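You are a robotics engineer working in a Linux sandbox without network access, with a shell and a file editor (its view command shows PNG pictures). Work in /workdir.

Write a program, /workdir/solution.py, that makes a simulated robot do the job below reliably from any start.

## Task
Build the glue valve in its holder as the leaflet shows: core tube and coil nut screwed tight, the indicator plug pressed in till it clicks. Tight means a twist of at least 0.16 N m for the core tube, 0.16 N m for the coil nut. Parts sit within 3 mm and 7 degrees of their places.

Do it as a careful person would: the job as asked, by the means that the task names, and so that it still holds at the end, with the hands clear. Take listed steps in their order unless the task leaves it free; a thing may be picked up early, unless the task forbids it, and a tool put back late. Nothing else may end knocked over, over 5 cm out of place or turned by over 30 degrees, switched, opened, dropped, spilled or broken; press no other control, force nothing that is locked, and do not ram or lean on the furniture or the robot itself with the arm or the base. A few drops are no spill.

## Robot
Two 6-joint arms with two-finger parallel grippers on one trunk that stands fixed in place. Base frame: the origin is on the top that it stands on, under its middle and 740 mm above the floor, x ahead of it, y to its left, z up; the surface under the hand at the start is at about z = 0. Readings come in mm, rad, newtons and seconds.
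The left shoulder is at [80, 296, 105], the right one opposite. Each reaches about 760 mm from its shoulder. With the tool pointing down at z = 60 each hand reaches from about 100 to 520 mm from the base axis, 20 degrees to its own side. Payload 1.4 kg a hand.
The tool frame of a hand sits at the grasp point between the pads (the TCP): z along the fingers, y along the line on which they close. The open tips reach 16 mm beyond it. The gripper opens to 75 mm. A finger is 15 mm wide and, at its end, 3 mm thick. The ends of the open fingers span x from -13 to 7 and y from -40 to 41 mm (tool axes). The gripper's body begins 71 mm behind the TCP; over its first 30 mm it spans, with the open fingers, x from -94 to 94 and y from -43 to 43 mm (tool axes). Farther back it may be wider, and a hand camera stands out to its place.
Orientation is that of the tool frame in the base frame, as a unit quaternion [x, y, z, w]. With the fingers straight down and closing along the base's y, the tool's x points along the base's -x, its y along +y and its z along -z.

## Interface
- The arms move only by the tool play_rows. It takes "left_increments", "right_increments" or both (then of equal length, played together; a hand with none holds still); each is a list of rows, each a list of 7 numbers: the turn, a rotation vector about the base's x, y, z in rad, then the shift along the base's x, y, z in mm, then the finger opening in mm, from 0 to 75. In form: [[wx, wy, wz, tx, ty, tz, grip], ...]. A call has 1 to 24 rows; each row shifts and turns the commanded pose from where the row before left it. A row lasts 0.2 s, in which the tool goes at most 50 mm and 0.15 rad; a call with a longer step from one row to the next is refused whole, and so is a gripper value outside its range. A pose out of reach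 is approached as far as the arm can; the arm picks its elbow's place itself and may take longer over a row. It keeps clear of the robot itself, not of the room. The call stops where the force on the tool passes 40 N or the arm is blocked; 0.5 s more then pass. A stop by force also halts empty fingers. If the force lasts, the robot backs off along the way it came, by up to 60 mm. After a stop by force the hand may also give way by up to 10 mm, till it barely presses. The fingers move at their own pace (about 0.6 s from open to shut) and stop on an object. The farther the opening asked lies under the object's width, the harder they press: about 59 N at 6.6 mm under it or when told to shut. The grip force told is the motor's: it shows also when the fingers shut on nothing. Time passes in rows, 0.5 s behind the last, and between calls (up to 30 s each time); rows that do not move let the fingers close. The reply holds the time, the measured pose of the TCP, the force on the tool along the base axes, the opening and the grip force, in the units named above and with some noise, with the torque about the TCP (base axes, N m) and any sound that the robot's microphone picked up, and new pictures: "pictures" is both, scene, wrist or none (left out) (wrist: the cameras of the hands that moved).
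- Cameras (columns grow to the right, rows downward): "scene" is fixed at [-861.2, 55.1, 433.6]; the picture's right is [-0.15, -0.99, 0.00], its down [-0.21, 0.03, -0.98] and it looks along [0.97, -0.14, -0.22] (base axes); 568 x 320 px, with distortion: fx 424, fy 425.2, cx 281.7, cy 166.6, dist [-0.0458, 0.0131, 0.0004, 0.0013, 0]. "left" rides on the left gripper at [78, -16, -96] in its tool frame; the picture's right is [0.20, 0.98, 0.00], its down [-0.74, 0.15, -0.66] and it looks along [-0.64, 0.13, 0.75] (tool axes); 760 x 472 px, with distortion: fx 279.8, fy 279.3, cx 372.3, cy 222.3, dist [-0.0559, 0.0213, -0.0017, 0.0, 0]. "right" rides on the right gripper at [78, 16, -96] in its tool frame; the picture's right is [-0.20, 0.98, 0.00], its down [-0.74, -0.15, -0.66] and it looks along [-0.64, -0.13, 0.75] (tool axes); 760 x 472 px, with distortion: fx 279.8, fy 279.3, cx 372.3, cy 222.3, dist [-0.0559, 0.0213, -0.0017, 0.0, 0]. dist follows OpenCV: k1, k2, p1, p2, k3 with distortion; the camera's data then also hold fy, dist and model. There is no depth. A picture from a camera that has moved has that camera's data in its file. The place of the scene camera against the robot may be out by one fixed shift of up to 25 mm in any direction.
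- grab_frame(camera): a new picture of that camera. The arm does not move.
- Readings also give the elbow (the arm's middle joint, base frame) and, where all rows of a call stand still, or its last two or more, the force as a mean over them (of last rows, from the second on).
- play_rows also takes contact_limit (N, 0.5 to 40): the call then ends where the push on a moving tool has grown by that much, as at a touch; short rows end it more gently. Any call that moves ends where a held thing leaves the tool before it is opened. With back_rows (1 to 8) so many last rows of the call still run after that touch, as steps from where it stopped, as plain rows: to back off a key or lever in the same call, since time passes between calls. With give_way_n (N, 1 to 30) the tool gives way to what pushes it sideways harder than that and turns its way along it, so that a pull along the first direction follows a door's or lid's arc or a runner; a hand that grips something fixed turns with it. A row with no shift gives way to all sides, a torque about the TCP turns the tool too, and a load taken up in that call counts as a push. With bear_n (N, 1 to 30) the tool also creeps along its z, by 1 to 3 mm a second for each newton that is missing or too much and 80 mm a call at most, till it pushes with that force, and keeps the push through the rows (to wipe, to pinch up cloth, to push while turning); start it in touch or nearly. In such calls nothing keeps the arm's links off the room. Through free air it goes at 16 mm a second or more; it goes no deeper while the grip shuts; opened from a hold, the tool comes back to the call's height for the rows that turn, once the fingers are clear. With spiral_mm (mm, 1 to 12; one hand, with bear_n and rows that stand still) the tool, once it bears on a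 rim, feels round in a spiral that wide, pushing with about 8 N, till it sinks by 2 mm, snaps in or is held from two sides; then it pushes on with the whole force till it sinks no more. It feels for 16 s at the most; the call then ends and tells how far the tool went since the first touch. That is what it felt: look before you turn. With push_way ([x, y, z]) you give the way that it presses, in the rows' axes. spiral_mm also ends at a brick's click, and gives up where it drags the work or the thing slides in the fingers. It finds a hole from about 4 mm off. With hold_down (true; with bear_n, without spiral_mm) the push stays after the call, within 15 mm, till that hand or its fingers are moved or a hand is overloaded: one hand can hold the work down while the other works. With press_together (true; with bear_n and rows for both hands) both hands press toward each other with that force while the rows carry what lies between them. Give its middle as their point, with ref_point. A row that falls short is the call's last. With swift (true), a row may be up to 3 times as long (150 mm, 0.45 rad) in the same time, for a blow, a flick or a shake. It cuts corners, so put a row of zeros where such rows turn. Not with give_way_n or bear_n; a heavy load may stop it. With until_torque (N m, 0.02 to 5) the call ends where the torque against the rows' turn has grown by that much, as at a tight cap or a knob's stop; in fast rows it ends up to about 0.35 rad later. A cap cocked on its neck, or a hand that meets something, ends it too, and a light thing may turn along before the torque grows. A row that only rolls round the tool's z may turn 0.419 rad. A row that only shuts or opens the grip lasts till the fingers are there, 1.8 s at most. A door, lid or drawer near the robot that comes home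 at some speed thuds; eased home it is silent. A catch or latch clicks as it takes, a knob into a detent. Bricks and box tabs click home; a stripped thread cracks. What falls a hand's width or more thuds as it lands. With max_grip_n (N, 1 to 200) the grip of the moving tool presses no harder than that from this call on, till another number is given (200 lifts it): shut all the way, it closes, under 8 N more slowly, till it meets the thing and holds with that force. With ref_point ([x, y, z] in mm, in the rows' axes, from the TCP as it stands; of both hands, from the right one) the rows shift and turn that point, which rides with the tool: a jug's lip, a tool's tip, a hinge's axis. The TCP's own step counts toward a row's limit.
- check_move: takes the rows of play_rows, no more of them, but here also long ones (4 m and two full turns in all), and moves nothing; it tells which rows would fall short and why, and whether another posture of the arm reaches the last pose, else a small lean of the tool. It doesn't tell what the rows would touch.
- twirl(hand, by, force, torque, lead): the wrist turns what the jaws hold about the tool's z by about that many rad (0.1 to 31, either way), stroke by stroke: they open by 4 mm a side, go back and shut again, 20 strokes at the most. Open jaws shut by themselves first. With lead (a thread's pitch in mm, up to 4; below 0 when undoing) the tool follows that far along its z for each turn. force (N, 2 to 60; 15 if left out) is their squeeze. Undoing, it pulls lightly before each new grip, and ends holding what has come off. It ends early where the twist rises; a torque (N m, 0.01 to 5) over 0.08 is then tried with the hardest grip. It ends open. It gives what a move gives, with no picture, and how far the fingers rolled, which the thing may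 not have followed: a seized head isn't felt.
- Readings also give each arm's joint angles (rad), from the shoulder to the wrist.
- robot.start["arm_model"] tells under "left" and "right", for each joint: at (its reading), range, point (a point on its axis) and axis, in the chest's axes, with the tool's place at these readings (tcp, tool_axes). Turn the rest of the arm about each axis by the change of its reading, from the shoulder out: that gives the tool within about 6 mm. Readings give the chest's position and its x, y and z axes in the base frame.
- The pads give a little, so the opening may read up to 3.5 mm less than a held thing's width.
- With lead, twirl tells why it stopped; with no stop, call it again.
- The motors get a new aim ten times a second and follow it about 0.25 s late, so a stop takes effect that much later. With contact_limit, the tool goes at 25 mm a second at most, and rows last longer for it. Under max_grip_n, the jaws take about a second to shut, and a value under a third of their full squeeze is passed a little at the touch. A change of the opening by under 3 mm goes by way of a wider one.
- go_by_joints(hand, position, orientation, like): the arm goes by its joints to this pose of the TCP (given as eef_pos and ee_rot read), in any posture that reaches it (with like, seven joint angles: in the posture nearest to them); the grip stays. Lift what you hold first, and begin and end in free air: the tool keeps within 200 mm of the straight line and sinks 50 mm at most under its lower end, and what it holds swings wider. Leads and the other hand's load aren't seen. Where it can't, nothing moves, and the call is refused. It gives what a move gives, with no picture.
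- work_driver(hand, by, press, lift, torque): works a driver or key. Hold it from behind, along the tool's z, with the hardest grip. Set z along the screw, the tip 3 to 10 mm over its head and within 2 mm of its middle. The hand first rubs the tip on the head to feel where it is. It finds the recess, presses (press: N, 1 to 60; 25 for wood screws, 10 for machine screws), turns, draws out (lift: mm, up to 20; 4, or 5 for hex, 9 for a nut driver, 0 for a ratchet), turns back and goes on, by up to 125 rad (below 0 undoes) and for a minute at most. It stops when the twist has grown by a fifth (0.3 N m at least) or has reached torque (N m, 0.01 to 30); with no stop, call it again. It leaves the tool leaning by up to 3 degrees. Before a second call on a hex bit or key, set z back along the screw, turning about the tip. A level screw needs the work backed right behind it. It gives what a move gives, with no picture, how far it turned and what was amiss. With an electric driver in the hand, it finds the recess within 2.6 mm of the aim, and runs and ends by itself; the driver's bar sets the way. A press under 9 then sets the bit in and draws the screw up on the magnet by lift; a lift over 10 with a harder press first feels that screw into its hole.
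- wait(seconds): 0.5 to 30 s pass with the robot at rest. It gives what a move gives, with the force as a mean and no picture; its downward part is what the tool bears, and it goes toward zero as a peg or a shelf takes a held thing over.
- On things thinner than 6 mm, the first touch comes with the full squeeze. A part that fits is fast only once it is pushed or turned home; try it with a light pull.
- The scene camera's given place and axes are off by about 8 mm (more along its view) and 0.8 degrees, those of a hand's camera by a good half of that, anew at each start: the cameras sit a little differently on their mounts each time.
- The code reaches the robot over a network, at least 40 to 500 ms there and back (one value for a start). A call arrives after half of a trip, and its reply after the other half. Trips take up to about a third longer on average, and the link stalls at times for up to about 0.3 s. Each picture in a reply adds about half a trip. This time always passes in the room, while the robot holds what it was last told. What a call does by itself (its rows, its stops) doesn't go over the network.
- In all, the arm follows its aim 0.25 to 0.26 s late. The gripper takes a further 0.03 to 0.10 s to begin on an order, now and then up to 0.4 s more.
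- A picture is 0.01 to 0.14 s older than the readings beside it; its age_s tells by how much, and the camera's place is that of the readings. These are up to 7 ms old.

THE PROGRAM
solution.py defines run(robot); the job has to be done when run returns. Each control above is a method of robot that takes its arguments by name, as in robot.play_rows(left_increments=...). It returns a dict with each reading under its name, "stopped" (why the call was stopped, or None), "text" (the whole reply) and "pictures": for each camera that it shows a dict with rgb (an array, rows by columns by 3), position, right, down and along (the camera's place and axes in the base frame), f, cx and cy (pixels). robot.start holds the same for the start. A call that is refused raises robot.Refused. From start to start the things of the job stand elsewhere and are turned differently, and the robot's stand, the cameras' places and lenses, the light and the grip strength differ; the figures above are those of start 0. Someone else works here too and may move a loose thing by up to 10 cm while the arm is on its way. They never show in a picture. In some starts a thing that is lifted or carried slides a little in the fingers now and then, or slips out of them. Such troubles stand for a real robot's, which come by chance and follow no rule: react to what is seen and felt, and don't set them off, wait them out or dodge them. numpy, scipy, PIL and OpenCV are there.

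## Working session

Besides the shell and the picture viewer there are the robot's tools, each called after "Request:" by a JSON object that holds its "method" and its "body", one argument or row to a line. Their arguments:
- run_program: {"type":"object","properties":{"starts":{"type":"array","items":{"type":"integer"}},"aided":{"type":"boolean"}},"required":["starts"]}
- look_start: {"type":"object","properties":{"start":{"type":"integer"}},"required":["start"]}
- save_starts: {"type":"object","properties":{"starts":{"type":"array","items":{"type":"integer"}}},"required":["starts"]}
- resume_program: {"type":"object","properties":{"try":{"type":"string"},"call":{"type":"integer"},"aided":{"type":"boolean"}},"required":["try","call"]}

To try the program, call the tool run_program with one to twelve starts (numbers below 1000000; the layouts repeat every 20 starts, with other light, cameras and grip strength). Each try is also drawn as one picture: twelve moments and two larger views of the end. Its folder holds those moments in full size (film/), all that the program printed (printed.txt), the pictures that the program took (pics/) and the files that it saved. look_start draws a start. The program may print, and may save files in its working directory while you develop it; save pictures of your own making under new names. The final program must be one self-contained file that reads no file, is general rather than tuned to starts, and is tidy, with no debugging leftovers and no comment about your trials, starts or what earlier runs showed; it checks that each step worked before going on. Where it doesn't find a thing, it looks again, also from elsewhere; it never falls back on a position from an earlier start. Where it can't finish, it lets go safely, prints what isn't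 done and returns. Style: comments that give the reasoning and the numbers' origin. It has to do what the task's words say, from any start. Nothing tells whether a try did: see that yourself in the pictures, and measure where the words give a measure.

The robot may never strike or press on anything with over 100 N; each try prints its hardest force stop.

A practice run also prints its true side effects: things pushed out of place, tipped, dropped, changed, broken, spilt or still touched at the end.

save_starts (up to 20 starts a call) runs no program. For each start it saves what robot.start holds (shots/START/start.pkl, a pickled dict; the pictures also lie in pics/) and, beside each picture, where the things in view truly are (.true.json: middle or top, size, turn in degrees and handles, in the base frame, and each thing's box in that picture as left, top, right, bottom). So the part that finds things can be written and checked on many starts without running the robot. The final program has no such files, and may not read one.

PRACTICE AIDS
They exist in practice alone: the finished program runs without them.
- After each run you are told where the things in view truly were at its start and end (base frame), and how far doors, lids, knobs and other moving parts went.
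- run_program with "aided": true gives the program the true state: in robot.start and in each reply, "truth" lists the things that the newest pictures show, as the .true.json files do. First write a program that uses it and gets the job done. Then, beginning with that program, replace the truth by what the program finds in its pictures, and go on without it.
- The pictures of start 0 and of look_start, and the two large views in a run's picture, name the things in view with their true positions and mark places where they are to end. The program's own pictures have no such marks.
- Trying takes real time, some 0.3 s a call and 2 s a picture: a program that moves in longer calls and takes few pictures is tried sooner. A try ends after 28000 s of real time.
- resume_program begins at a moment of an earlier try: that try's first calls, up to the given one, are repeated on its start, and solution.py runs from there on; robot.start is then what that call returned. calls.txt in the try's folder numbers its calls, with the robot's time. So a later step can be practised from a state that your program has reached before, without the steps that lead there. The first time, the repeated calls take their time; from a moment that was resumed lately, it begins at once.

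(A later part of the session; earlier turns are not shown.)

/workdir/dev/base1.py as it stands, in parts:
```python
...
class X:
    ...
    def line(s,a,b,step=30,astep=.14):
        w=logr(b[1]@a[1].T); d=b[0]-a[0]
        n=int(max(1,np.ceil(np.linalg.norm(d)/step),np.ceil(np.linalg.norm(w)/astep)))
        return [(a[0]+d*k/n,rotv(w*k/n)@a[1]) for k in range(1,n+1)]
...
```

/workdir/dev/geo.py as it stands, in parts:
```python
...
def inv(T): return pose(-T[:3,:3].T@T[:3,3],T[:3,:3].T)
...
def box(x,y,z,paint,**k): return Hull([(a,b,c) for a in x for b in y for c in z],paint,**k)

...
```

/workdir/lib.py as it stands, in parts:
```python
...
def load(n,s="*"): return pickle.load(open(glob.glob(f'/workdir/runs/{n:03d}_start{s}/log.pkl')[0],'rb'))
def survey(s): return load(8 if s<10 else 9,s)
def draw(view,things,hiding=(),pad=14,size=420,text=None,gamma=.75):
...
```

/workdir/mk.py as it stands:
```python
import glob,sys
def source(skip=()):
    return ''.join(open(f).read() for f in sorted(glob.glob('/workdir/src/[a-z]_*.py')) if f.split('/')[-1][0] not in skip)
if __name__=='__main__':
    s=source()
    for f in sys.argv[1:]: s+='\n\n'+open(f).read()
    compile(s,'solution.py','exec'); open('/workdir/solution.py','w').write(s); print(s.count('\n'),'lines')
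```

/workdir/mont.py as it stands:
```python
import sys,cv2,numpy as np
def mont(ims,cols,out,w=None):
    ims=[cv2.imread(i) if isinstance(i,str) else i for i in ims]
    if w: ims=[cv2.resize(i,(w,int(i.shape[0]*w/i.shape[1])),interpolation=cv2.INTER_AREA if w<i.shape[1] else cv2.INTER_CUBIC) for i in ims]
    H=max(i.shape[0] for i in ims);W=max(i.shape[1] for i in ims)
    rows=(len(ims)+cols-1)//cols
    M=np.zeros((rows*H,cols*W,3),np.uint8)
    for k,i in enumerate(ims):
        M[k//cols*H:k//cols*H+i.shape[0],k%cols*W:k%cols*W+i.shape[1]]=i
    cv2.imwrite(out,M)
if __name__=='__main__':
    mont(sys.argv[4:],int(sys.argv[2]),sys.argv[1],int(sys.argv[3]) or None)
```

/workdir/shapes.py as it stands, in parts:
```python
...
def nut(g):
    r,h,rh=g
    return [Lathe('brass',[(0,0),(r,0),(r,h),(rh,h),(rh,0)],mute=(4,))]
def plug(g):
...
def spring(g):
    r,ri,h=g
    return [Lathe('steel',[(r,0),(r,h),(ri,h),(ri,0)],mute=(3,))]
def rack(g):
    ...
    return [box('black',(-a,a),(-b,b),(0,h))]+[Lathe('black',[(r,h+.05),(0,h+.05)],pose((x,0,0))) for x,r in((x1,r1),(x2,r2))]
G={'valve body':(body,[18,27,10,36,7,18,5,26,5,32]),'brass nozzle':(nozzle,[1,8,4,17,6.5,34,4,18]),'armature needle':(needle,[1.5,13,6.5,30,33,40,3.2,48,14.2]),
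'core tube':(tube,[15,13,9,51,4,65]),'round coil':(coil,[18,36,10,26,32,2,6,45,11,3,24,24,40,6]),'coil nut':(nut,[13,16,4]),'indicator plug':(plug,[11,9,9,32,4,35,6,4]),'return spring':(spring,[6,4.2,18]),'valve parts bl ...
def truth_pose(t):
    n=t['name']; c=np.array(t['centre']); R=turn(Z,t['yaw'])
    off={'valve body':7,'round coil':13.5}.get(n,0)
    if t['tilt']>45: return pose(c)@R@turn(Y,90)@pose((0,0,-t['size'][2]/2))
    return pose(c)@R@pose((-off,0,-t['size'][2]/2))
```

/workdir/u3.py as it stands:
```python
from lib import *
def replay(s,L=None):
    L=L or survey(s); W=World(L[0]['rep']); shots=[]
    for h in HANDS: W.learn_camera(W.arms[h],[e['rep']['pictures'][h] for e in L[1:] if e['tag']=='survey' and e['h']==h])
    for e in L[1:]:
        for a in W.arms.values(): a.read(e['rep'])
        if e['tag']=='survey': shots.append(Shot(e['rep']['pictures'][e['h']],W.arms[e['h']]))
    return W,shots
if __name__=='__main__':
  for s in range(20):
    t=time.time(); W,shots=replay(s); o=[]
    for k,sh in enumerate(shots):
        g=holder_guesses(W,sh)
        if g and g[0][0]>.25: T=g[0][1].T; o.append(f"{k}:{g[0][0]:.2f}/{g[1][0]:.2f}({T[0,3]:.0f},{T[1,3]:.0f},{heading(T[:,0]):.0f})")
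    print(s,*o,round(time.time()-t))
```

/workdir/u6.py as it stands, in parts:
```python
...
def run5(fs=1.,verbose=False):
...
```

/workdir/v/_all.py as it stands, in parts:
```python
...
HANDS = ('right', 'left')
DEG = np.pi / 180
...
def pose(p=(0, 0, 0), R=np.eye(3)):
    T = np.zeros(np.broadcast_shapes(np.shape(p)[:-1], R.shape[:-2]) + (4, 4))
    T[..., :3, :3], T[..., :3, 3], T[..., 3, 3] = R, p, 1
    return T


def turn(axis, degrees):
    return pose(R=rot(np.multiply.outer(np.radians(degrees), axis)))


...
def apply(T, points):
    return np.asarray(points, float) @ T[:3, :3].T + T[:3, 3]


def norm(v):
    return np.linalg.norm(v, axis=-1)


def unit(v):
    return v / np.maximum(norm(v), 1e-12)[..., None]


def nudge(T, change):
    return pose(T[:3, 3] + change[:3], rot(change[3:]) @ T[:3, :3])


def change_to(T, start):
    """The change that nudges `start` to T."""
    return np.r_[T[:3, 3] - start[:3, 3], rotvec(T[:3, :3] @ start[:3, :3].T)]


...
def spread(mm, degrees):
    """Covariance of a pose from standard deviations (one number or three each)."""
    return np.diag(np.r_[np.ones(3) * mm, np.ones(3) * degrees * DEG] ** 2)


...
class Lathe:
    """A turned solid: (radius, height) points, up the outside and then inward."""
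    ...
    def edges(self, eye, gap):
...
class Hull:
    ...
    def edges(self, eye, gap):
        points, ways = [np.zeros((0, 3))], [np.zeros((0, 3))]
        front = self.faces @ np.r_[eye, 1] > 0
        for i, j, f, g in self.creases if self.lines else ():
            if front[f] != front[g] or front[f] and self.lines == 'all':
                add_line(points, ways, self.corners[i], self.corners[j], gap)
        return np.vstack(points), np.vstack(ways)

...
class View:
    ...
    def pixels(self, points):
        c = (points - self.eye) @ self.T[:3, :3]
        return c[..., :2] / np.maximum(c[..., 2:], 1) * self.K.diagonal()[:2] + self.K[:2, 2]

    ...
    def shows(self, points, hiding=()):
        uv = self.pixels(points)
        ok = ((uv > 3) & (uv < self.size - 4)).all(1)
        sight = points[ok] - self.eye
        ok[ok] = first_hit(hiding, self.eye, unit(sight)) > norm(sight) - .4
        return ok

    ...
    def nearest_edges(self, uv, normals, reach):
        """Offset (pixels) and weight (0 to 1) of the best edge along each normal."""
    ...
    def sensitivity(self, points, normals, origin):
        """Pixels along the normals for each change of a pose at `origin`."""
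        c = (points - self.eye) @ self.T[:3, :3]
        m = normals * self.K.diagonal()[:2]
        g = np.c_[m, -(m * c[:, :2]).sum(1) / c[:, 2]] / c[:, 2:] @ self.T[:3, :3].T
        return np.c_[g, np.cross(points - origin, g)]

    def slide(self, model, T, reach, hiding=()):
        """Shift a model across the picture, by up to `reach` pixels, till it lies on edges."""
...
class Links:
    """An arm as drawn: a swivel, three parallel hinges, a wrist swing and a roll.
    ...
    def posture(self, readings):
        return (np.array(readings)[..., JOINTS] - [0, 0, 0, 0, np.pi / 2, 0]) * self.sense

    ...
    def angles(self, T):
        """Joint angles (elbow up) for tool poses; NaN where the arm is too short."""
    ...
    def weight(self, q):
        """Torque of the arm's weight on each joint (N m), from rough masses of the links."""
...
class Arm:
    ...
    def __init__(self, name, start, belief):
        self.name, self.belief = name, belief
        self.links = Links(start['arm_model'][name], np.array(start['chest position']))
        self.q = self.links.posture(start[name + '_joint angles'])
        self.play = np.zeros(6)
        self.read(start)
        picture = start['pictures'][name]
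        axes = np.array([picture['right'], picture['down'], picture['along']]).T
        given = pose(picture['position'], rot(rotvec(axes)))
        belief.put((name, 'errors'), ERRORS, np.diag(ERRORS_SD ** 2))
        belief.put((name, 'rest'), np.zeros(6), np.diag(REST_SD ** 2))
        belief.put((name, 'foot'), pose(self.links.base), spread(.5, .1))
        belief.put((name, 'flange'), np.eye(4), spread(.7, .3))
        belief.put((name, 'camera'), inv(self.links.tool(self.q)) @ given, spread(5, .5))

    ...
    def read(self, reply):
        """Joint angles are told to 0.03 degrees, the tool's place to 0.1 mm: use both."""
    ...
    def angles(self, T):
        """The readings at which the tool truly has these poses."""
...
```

View /workdir/v/a.png

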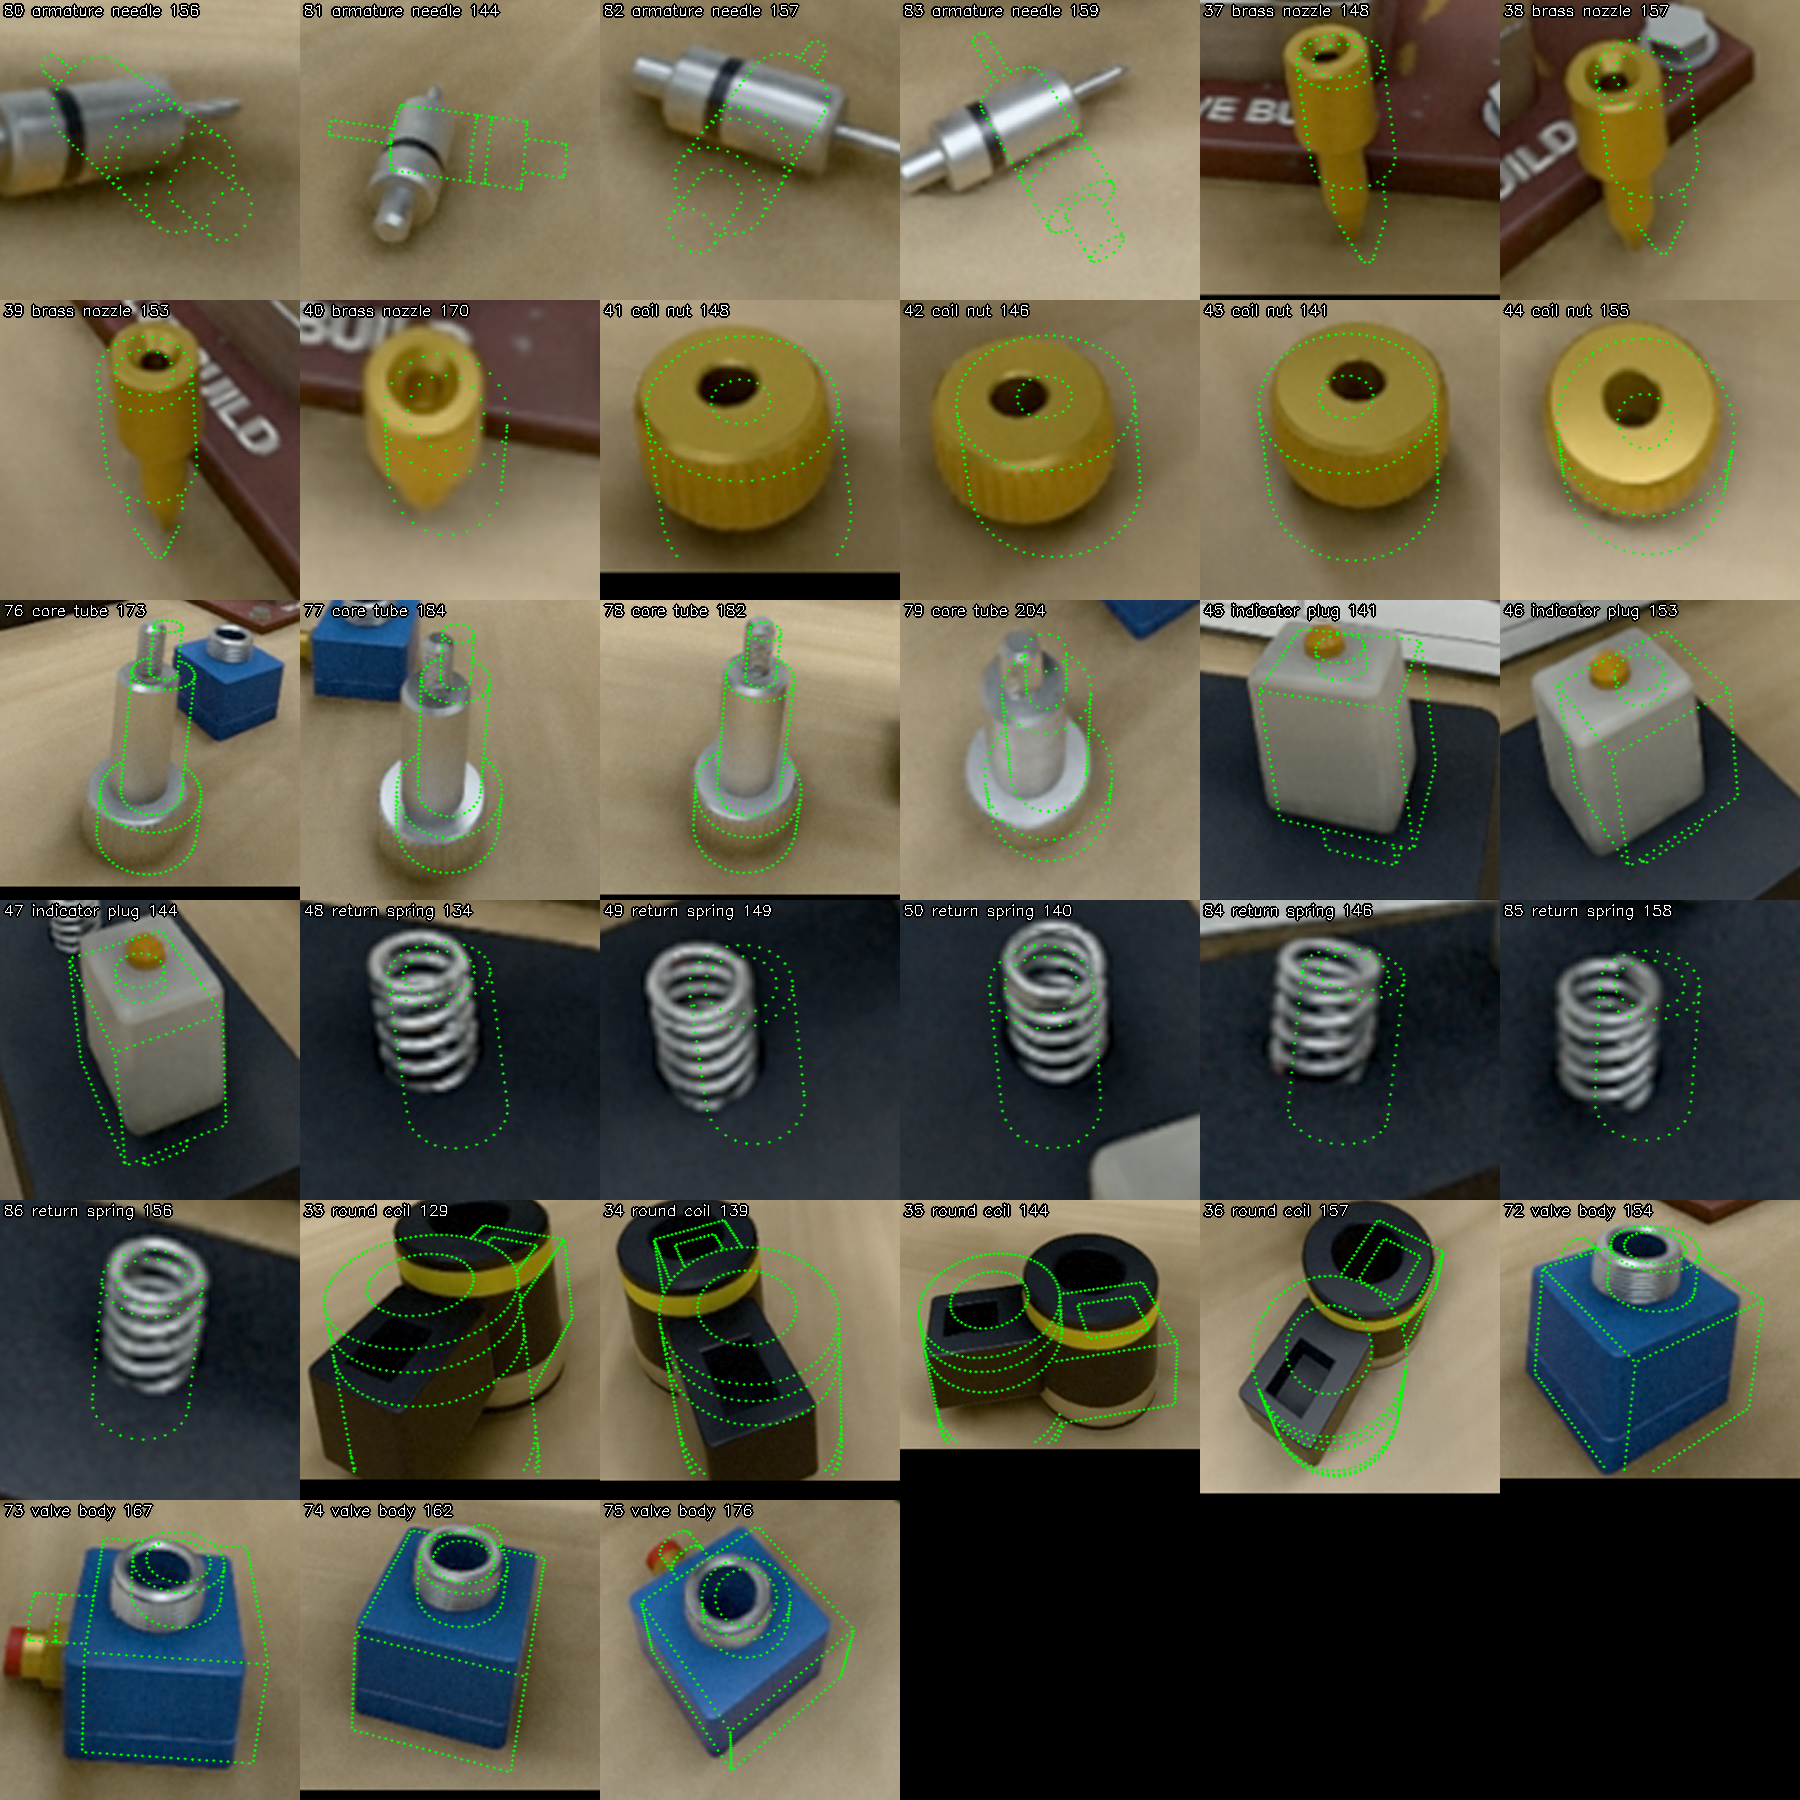

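```bash
cd /workdir && cat >> shapes.py <<'EOF'
def refine(make,g,obs,fixed=(),cov=spread(3,1),iters=8,gs=1.5,reaches=(4,3,3,2,2,1.5,1.5,1.5,1.5,1.5),verbose=True):
    """obs: [view,T_prior,T,hiding]"""
    g=np.array(g,float); g0=g.copy(); n=len(g); prior=inv(cov)
    for it in range(iters):
        reach=reaches[it]; M=make(g); Ms=[make(g+1e-4*np.eye(n)[k]) if k not in fixed else None for k in range(n)]
        Gp=np.diag([1e6 if k in fixed else 1/gs**2 for k in range(n)]); S=Gp.copy(); b=-Gp@(g-g0); keep=[]; Q=[]
        for v,T0,T,hid in obs:
            gap=2.003*norm(v.eye-T[:3,3])/v.K[0,0]
            raw=lambda M:[np.vstack(x) for x in zip(*(s.edges(apply(inv(T),v.eye),gap) for s in M))]
            P,D=raw(M); Wp=apply(T,P); ok=v.shows(Wp,[(M,T),*hid]); uv=v.pixels(Wp[ok]); nn=unit(v.pixels(apply(T,P+.1*D)[ok])-uv)[:,::-1]*[-1,1]
            off,w=v.nearest_edges(uv,nn,reach); A=v.sensitivity(Wp[ok],nn,T[:3,3]); B=np.zeros((len(uv),n))
            for k in range(n):
                if Ms[k] and (Pk:=raw(Ms[k])[0]).shape==P.shape: B[:,k]=((v.pixels(apply(T,Pk[ok]))-uv)*nn).sum(1)/1e-4
            B[abs(B)>50]=0; Q.append((w*np.exp(-.5*(off/.6)**2)).mean()); w=w/(1+(off/(reach*.45))**2)**2
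            Hi=inv((A.T*w)@A+prior); C=(A.T*w)@B; a=A.T@(w*off)-prior@change_to(T,T0)
            S+=(B.T*w)@B-C.T@Hi@C; b+=B.T@(w*off)-C.T@Hi@a; keep.append((Hi,C,a))
        dg=np.linalg.solve(S,b); g+=dg
        for o,(Hi,C,a) in zip(obs,keep): o[2]=nudge(o[2],Hi@(a-C@dg))
    if verbose: print('g',g.round(2).tolist(),'\n  sd',np.sqrt(np.diag(inv(S))).round(2),'q',np.round(Q,2))
    return g
EOF
python3 - <<'EOF'
s=open('/workdir/shapes.py').read()
s=s.replace("'round coil':13.5}.get(n,0)","'round coil':13.5}.get(n,0)\n    if n=='round coil': R=R@turn(Z,180)")
s=s.replace("R@turn(Y,90)@pose","R@turn(X,90)@pose")
s=s.replace("[18,27,10,36,7,18,5,26,5,32]","[18,27,10,36,7,13,6,28,5,32]").replace("[1,8,4,17,6.5,34,4,18]","[1,7,4,18,6.5,34,4,19]")
s=s.replace("""    r,h,rh=g
    return [Lathe('brass',[(0,0),(r,0),(r,h),(rh,h),(rh,0)],mute=(4,))]""","""    r,h,rh,c,c2,d,d2=g
    return [Lathe('brass',[(0,0),(r-d,0),(r,d2),(r,h-c2),(r-c,h),(rh,h),(rh,0)],mute=(3,6))]""").replace("[13,16,4]","[13,16,4,1,1.5,1,1.5]")
s=s.replace("""    r,ri,h=g
    return [Lathe('steel',[(r,0),(r,h),(ri,h),(ri,0)],mute=(3,))]""","""    r,ri,h=g
    return [Lathe('steel',[(r,6),(r,h),(ri,h),(ri,6)],mute=(0,3))]""")
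open('/workdir/shapes.py','w').write(s)
EOF
cat > u8.py <<'EOF'
from u6 import *; from shapes import *
W,shots=run5(); L=load(5); ims=[]
FIX={'valve body':(0,3),'brass nozzle':(4,5),'armature needle':(2,7),'core tube':(0,5),'round coil':(0,1),'coil nut':(0,1),'indicator plug':(0,1,2,5,6,7),'return spring':(0,2)}
for n,(make,g) in G.items():
    obs=[]
    for i,(t,sh,T) in shots.items():
        tr={x['name']:x for x in L[i]['rep']['truth']}
        if t!=n or t not in tr: continue
        sh.T=T; P=truth_pose(tr[t]); hid=[sh.own_hand]+([([box('black',(-1e3,1e3),(-1e3,1e3),(-1,30))],np.eye(4))] if n=='indicator plug' else [])
        obs.append([sh,P,sh.slide(make(g),P,12,hid)[0],hid])
    if not obs: continue
    print(n); g=refine(make,g,obs,FIX[n],spread(4,(.5,.5,2)))
    for sh,P,T,hid in obs:
        d=change_to(T,P)[:3]; ray=unit(P[:3,3]-sh.eye); print('   ',d,'along',(d@ray).round(2),'on table',(d-ray*d[2]/ray[2])[:2],P[:2,3])
        ims.append(draw(sh,[(make(g),T)],hid,size=300))
mont(ims,6,'v/a.png')
EOF
python3 u8.py
```

```text
1.0 68 0.639 1.69 [1.24 1.51 2.16 0.26 0.38 0.24] [ 379.29 -169.31   -0.  ]
valve body
g [18.0, 26.12, 9.83, 36.0, 6.7, 10.56, 6.05, 29.12, 4.5, 33.25] 
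  sd [0.   0.07 0.05 0.   0.06 0.25 0.18 0.22 0.2  0.23] q [0.54 0.66 0.67 0.58]
    [ 5.23 -0.33 -1.67] along 3.89 on table [3.94 1.15] [293.05 -28.15]
    [ 4.17 -0.12 -1.71] along 0.83 on table [4.45 1.39] [293.05 -28.15]
    [ 5.1   1.4  -1.46] along 4.46 on table [3.86 1.34] [293.05 -28.15]
    [ 4.27  1.74 -0.39] along 1.04 on table [4.16 1.85] [293.05 -28.15]
brass nozzle
g [0.65, 8.31, 3.55, 18.17, 6.5, 34.0, 3.85, 20.95] 
  sd [0.17 0.45 0.08 0.81 0.   0.   0.08 0.21] q [0.67 0.72 0.66 0.72]
    [ 2.81  2.68 -0.15] along 2.47 on table [2.66 2.64] [ 322. -193.]
    [ 3.01  2.89 -0.46] along 0.75 on table [2.73 3.11] [ 322. -193.]
    [ 3.37  2.93 -0.9 ] along 3.18 on table [3.06 2.34] [ 322. -193.]
    [ 3.8   2.97 -1.77] along 3.06 on table [3.17 2.89] [ 322. -193.]
armature needle
g [0.6, 12.42, 6.5, 29.89, 32.59, 39.92, 3.01, 48.0, 14.47] 
  sd [0.07 0.41 0.   0.2  0.2  0.21 0.08 0.   0.25] q [0.51 0.49 0.5  0.61]
    [ 3.2   3.11 -1.54] along 2.51 on table [-0.34  4.27] [397.38 181.91]
    [ 5.38  1.18 -2.76] along 2.75 on table [3.19 5.2 ] [397.38 181.91]
    [ 3.74  1.5  -0.06] along 3.24 on table [3.67 1.46] [397.38 181.91]
    [ 4.36  2.87 -2.79] along 4.12 on table [2.55 3.49] [397.38 181.91]
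core tube
g [15.0, 14.73, 8.95, 50.16, 3.81, 65.0] 
  sd [0.   0.17 0.05 0.14 0.06 0.  ] q [0.53 0.47 0.45 0.55]
    [ 4.13  1.93 -1.47] along 2.19 on table [3.01 3.01] [267.  41.]
    [ 4.8   1.7  -1.86] along 0.19 on table [4.91 3.15] [267.  41.]
    [ 3.66  1.75 -1.24] along 3.32 on table [2.69 1.67] [267.  41.]
    [ 5.88  1.48 -3.79] along 4.86 on table [4.71 2.44] [267.  41.]
round coil
g [18.0, 36.0, 9.68, 27.4, 32.92, 2.3, 4.64, 44.93, 11.01, 5.14, 25.07, 24.4, 40.97, 5.7] 
  sd [0.   0.   0.1  0.13 0.13 0.17 0.25 0.12 0.05 0.36 0.21 0.23 0.16 0.09] q [0.42 0.54 0.22 0.61]
    [ 4.46  1.41 -0.97] along 2.87 on table [3.46 2.09] [ 401.92 -435.13]
    [ 4.53  1.12 -0.9 ] along 0.56 on table [4.35 1.93] [ 401.92 -435.13]
    [ 2.44  1.47 -0.79] along 2.31 on table [1.81 1.35] [ 401.92 -435.13]
    [ 4.93  1.75 -1.87] along 2.84 on table [4.26 2.29] [ 401.92 -435.13]
coil nut
g [13.0, 16.0, 4.2, 1.22, 1.31, 1.7, 2.32] 
  sd [0.   0.   0.07 0.07 0.36 0.32 0.26] q [0.45 0.43 0.48 0.69]
    [-0.85  1.2   3.2 ] along -2.53 on table [2.19 2.31] [ 270. -185.]
    [-0.2   4.29  3.13] along -3.92 on table [2.19 2.85] [ 270. -185.]
    [ 1.46 -1.18  3.73] along -3.2 on table [2.63 1.8 ] [ 270. -185.]
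    [0.73 2.23 4.64] along -3.91 on table [2.45 2.62] [ 270. -185.]
indicator plug
g [11.0, 9.0, 9.0, 32.14, 3.23, 35.0, 6.0, 4.0] 
  sd [0.   0.   0.   0.14 0.07 0.   0.   0.  ] q [0.42 0.56 0.5 ]
    [1.66 3.64 0.03] along 2.17 on table [1.68 3.65] [446. -51.]
    [2.66 4.04 1.26] along -0.58 on table [3.56 3.61] [446. -51.]
    [2.31 2.92 1.44] along 1.07 on table [2.68 4.01] [446. -51.]
return spring
g [6.0, 4.41, 18.0] 
  sd [0.   0.07 0.  ] q [0.77 0.76 0.76 0.76 0.73 0.82]
    [ 3.05  4.41 -1.24] along 4.49 on table [1.78 3.68] [444.  -7.]
    [ 4.36  3.61 -1.6 ] along 3.0 on table [3.14 4.08] [444.  -7.]
    [ 2.83  4.52 -1.12] along 4.09 on table [2.61 3.62] [444.  -7.]
    [ 3.88  0.98 -0.34] along 2.44 on table [3.46 1.25] [444.  -7.]
    [ 5.05 -0.7  -2.27] along 2.65 on table [4.7  1.52] [444.  -7.]
    [ 3.85  0.72 -1.28] along 3.68 on table [2.59 0.31] [444.  -7.]
```

View /workdir/v/a.png

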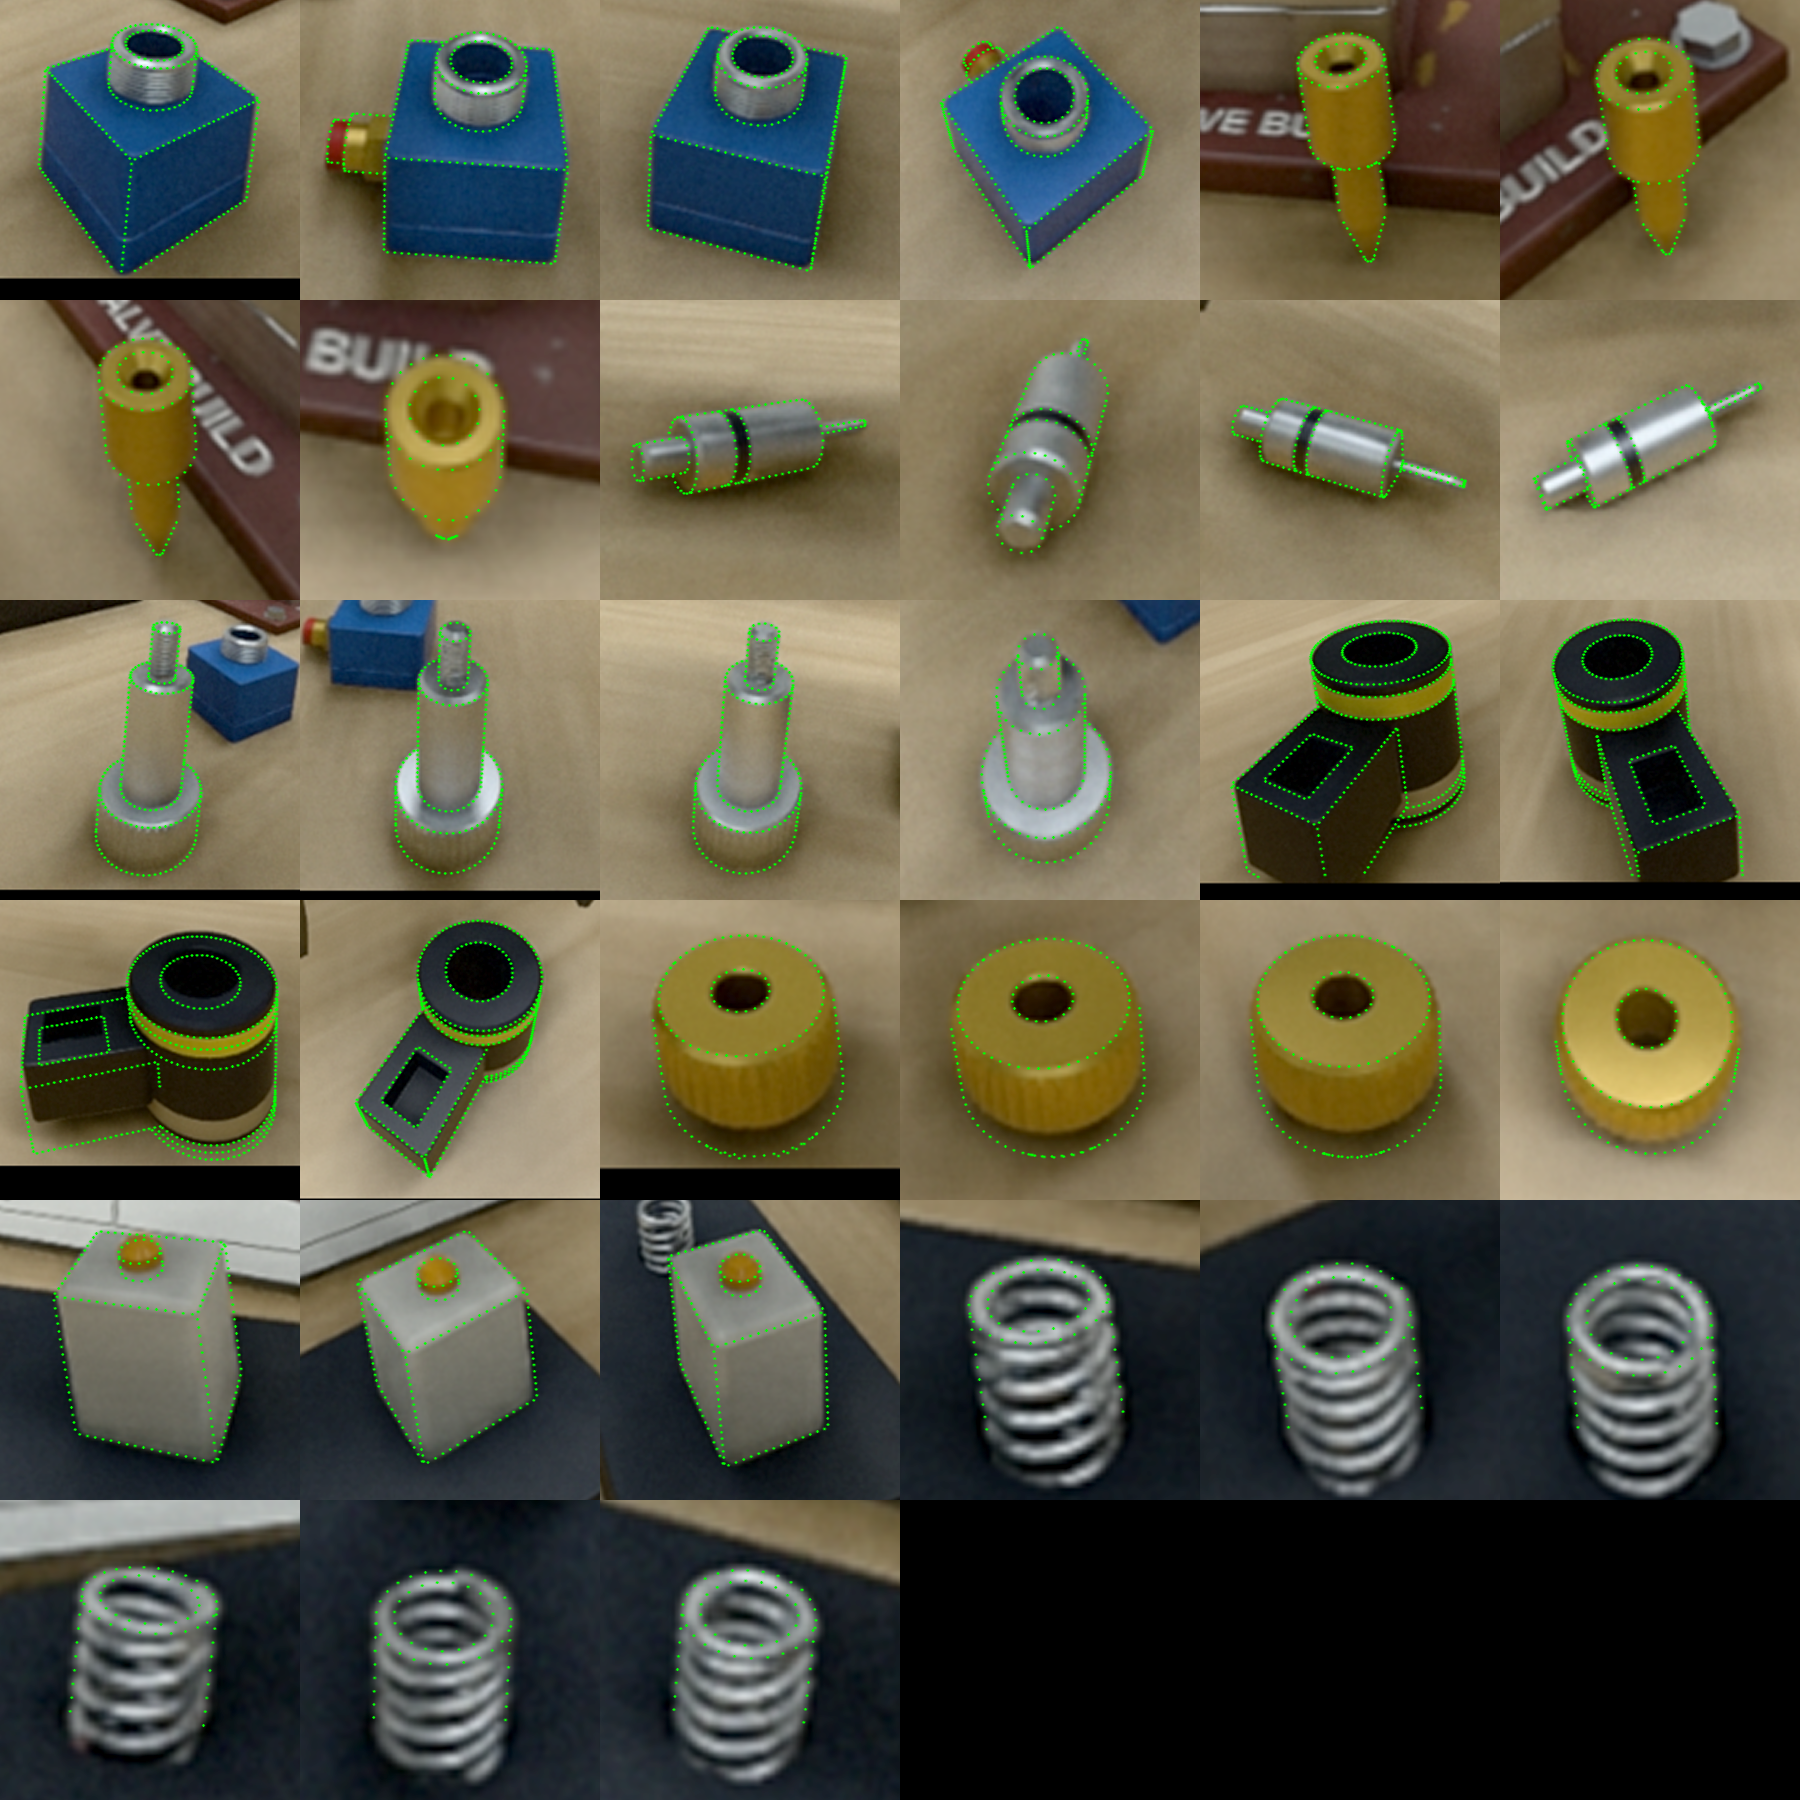

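```bash
cd /workdir && python3 - <<'EOF'
s=open('shapes.py').read()
s=s.replace("[18,27,10,36,7,13,6,28,5,32]","[18,26,10,36,6.8,12,6.5,28.5,4.5,33]").replace("[1,7,4,18,6.5,34,4,19]","[.7,8,3.6,19,6.5,34,3.9,20]").replace("[13,16,4,1,1.5,1,1.5]","[13.5,16,4.2,1.5,1.5,2,3]")
s=s.replace("[18,36,10,26,32,2,6,45,11,3,24,24,40,6]","[18,36,9.6,27.5,33,2,7,45,11,6,26,24,40.5,5.7]").replace("[1.5,13,6.5,30,33,40,3.2,48,14.2]","[1.2,13.8,6.4,30,32.6,40,3,48,14.2]").replace("[15,13,9,51,4,65]","[15,15,9,50,3.9,65]")
open('shapes.py','w').write(s)
s=open('u8.py').read()
s=s.replace("P=truth_pose(tr[t]);","P=pose((3.2,2.3,0))@truth_pose(tr[t]);").replace("refine(make,g,obs,FIX[n],spread(4,(.5,.5,2)))","refine(make,g,obs,(2,6,7) if 'plug' in n else (),spread((.5,.5,.15),(.2,.2,1)))").replace("sh.slide(make(g),P,12,hid)[0]","sh.slide(make(g),P,3,hid)[0]")
s=s.replace("; print('   ',d,'along',(d@ray).round(2),'on table',(d-ray*d[2]/ray[2])[:2],P[:2,3])","; print('   ',d,end='')").replace("print(n);","print('\\n',n);").replace("if not obs: continue","if not obs or 'spring' in n: continue")
open('u8.py','w').write(s)
EOF
python3 u8.py
```

```text
1.0 68 0.639 1.69 [1.24 1.51 2.16 0.26 0.38 0.24] [ 379.29 -169.31   -0.  ]

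 valve body
g [18.0, 25.37, 9.82, 35.04, 6.73, 10.26, 6.0, 28.9, 4.44, 33.1] 
  sd [0.04 0.09 0.05 0.09 0.06 0.24 0.16 0.19 0.18 0.2 ] q [0.55 0.65 0.68 0.59]
    [ 0.82 -1.28  0.06]    [ 1.04 -1.01  0.03]    [ 0.72 -0.81  0.05]    [ 1.   -0.48  0.12]
 brass nozzle
g [0.85, 8.11, 3.58, 19.0, 6.47, 33.52, 3.85, 20.5] 
  sd [0.17 0.49 0.08 1.5  0.04 0.24 0.08 0.3 ] q [0.69 0.71 0.66 0.71]
    [-0.06  0.47  0.03]    [-0.15  0.55 -0.03]    [-0.05  0.24  0.  ]    [ 0.07  0.57 -0.  ]
 armature needle
g [0.62, 14.13, 6.28, 30.42, 33.1, 40.16, 2.87, 48.21, 15.34] 
  sd [0.07 0.4  0.05 0.22 0.22 0.24 0.08 0.31 0.23] q [0.48 0.47 0.52 0.61]
    [-1.37  0.68 -0.26]    [ 0.37  0.9  -0.07]    [ 0.67 -1.09 -0.05]    [-0.18  0.05 -0.01]
 core tube
g [14.56, 14.6, 8.84, 49.51, 3.78, 64.32] 
  sd [0.06 0.21 0.04 0.18 0.06 0.19] q [0.51 0.5  0.51 0.57]
    [-0.33  0.74 -0.02]    [ 1.64  0.47 -0.06]    [ 0.14 -0.51 -0.02]    [1.29 0.2  0.04]
 round coil
g [17.92, 35.27, 9.47, 27.2, 32.71, 0.39, 8.42, 44.67, 10.8, 6.2, 25.62, 24.9, 40.78, 5.48] 
  sd [0.04 0.11 0.1  0.12 0.12 0.15 0.14 0.08 0.04 0.43 0.17 0.23 0.12 0.09] q [0.49 0.57 0.58 0.64]
    [ 0.57 -0.5  -0.  ]    [ 1.25 -0.52  0.14]    [ 1.36 -0.47  0.22]    [ 1.07 -0.13 -0.06]
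 coil nut
g [13.59, 15.71, 4.36, 1.32, 1.41, 2.54, 3.09] 
  sd [0.06 0.25 0.07 0.05 0.37 0.34 0.35] q [0.49 0.48 0.52 0.66]
    [-0.03  0.41  0.01]    [-0.21  0.23 -0.04]    [-0.1   0.37  0.04]    [-0.28  0.48 -0.01]
 indicator plug
g [10.74, 8.92, 9.0, 32.79, 3.24, 35.71, 6.0, 4.0] 
  sd [0.05 0.06 0.   0.14 0.07 0.14 0.   0.  ] q [0.45 0.55 0.5 ]
    [-1.41  1.01 -0.15]    [ 0.24  1.6  -0.01]    [-0.68  1.26  0.11]
```

View /workdir/v/a.png

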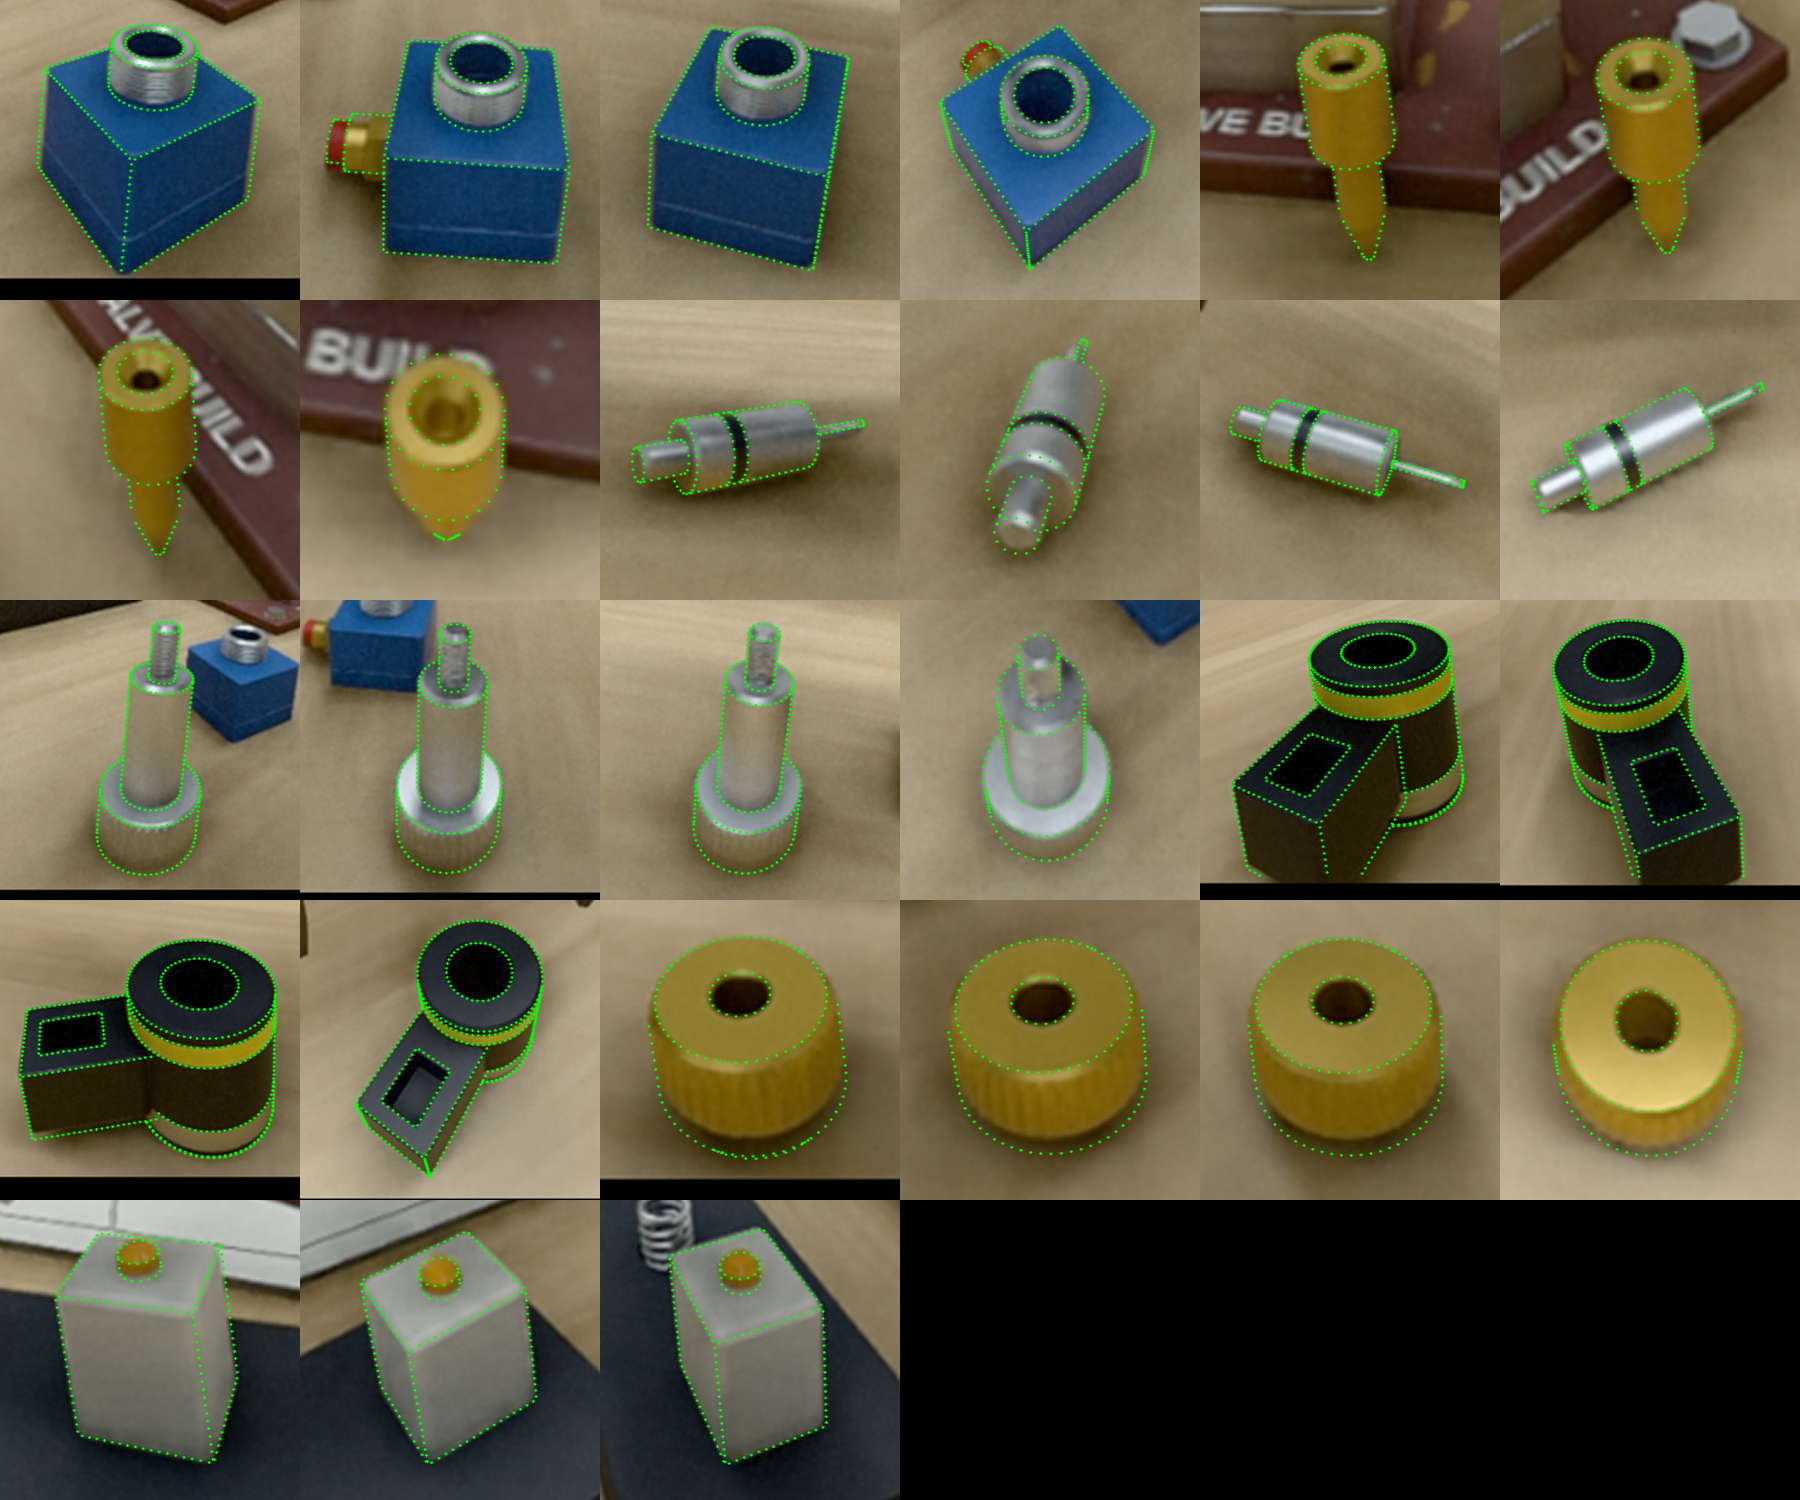

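```bash
cd /workdir && cat > u9.py <<'EOF'
from lib import *
def data(L):
    st=L[0]['rep']; A={h:Links(st['arm_model'][h],np.array(st['chest position'])) for h in HANDS}; last={h:A[h].posture(st[h+'_joint angles']) for h in HANDS}; out={h:[] for h in HANDS}
    for e in L[1:]:
        h=e['h']; a=A[h]; q=a.posture(e['rep'][h+'_joint angles']); c=a.angles(pose(*e['cmd']))
        out[h].append((q,(c-q)/DEG,(q-last[h])/DEG,a.weight(q))); last[h]=q
    return {h:np.array(v) for h,v in out.items()}
for s in range(0,20,2):
    D=data(survey(s)); o=[]
    for h in HANDS:
        d=D[h][1:8]; r=[]
        for j in range(4):
            r.append('/'.join(f"{d[m,1,j].mean():5.2f}" if (m:=d[:,2,j]*sg>3).any() else '    -' for sg in(1,-1)))
        o.append(' '.join(r))
    print(s,' | '.join(o))
D=data(load(5)); ims=[]
for h in HANDS:
  d=D[h]
  for j in range(6):
    im=np.full((220,300,3),255,np.uint8); x=d[:,3,j] if j in(1,2,3,4) else d[:,0,j]; cv2.line(im,(0,110),(300,110),(200,200,200))
    for k in (-2,-1,1,2): cv2.line(im,(0,110+k*45),(300,110+k*45),(235,235,235))
    for xx,y,m in zip(x,d[:,1,j],d[:,2,j]):
        if abs(m)>2: cv2.circle(im,(int(10+280*(xx-x.min())/np.ptp(x)),int(110-45*y)),2,(0,0,255) if m>0 else (255,0,0),-1)
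    cv2.putText(im,f'{h} j{j} {x.min():.1f}..{x.max():.1f}',(5,12),0,.45,(0,0,0)); ims.append(im)
mont(ims,6,'v/a.png')
EOF
python3 u9.py
```

```text
0  0.62/-0.48     -/    -  1.09/-1.08     -/    - |  0.31/-0.43     -/    -  0.82/-0.61     -/    -
2  0.65/-0.43     -/    -  0.53/-0.83     -/    - |  0.26/-0.33     -/    -  1.05/-0.82     -/    -
4  0.39/-0.43     -/    -  0.78/-0.49     -/    - | -0.08/-0.57     -/    -  0.88/-1.16     -/    -
6  0.23/-0.28     -/    -  0.84/-0.79     -/    - |  0.22/-0.36     -/    -  0.57/-0.72     -/    -
8  0.47/-0.03     -/    -  1.36/-0.62     -/    - |  0.53/-0.11     -/    -  0.63/-1.18     -/    -
10  0.05/-0.37     -/    -  0.35/ 0.30     -/    - |  0.29/-0.35     -/    -  0.24/-0.70     -/    -
12  0.50/-0.31     -/    -  0.37/-0.79     -/    - |  0.65/-0.42     -/    -  1.19/-1.36     -/    -
14  0.29/-0.48     -/    -  0.75/-1.12     -/    - |  0.14/-0.35     -/    -  0.75/-0.92     -/    -
16  0.30/-0.12     -/    -  1.02/-1.54     -/    - |  0.31/-0.03     -/    -  0.62/-0.63     -/    -
18  0.32/-0.43     -/    -  0.46/-0.77     -/    - |  0.61/-0.42     -/    -  0.23/-1.27     -/    -
```

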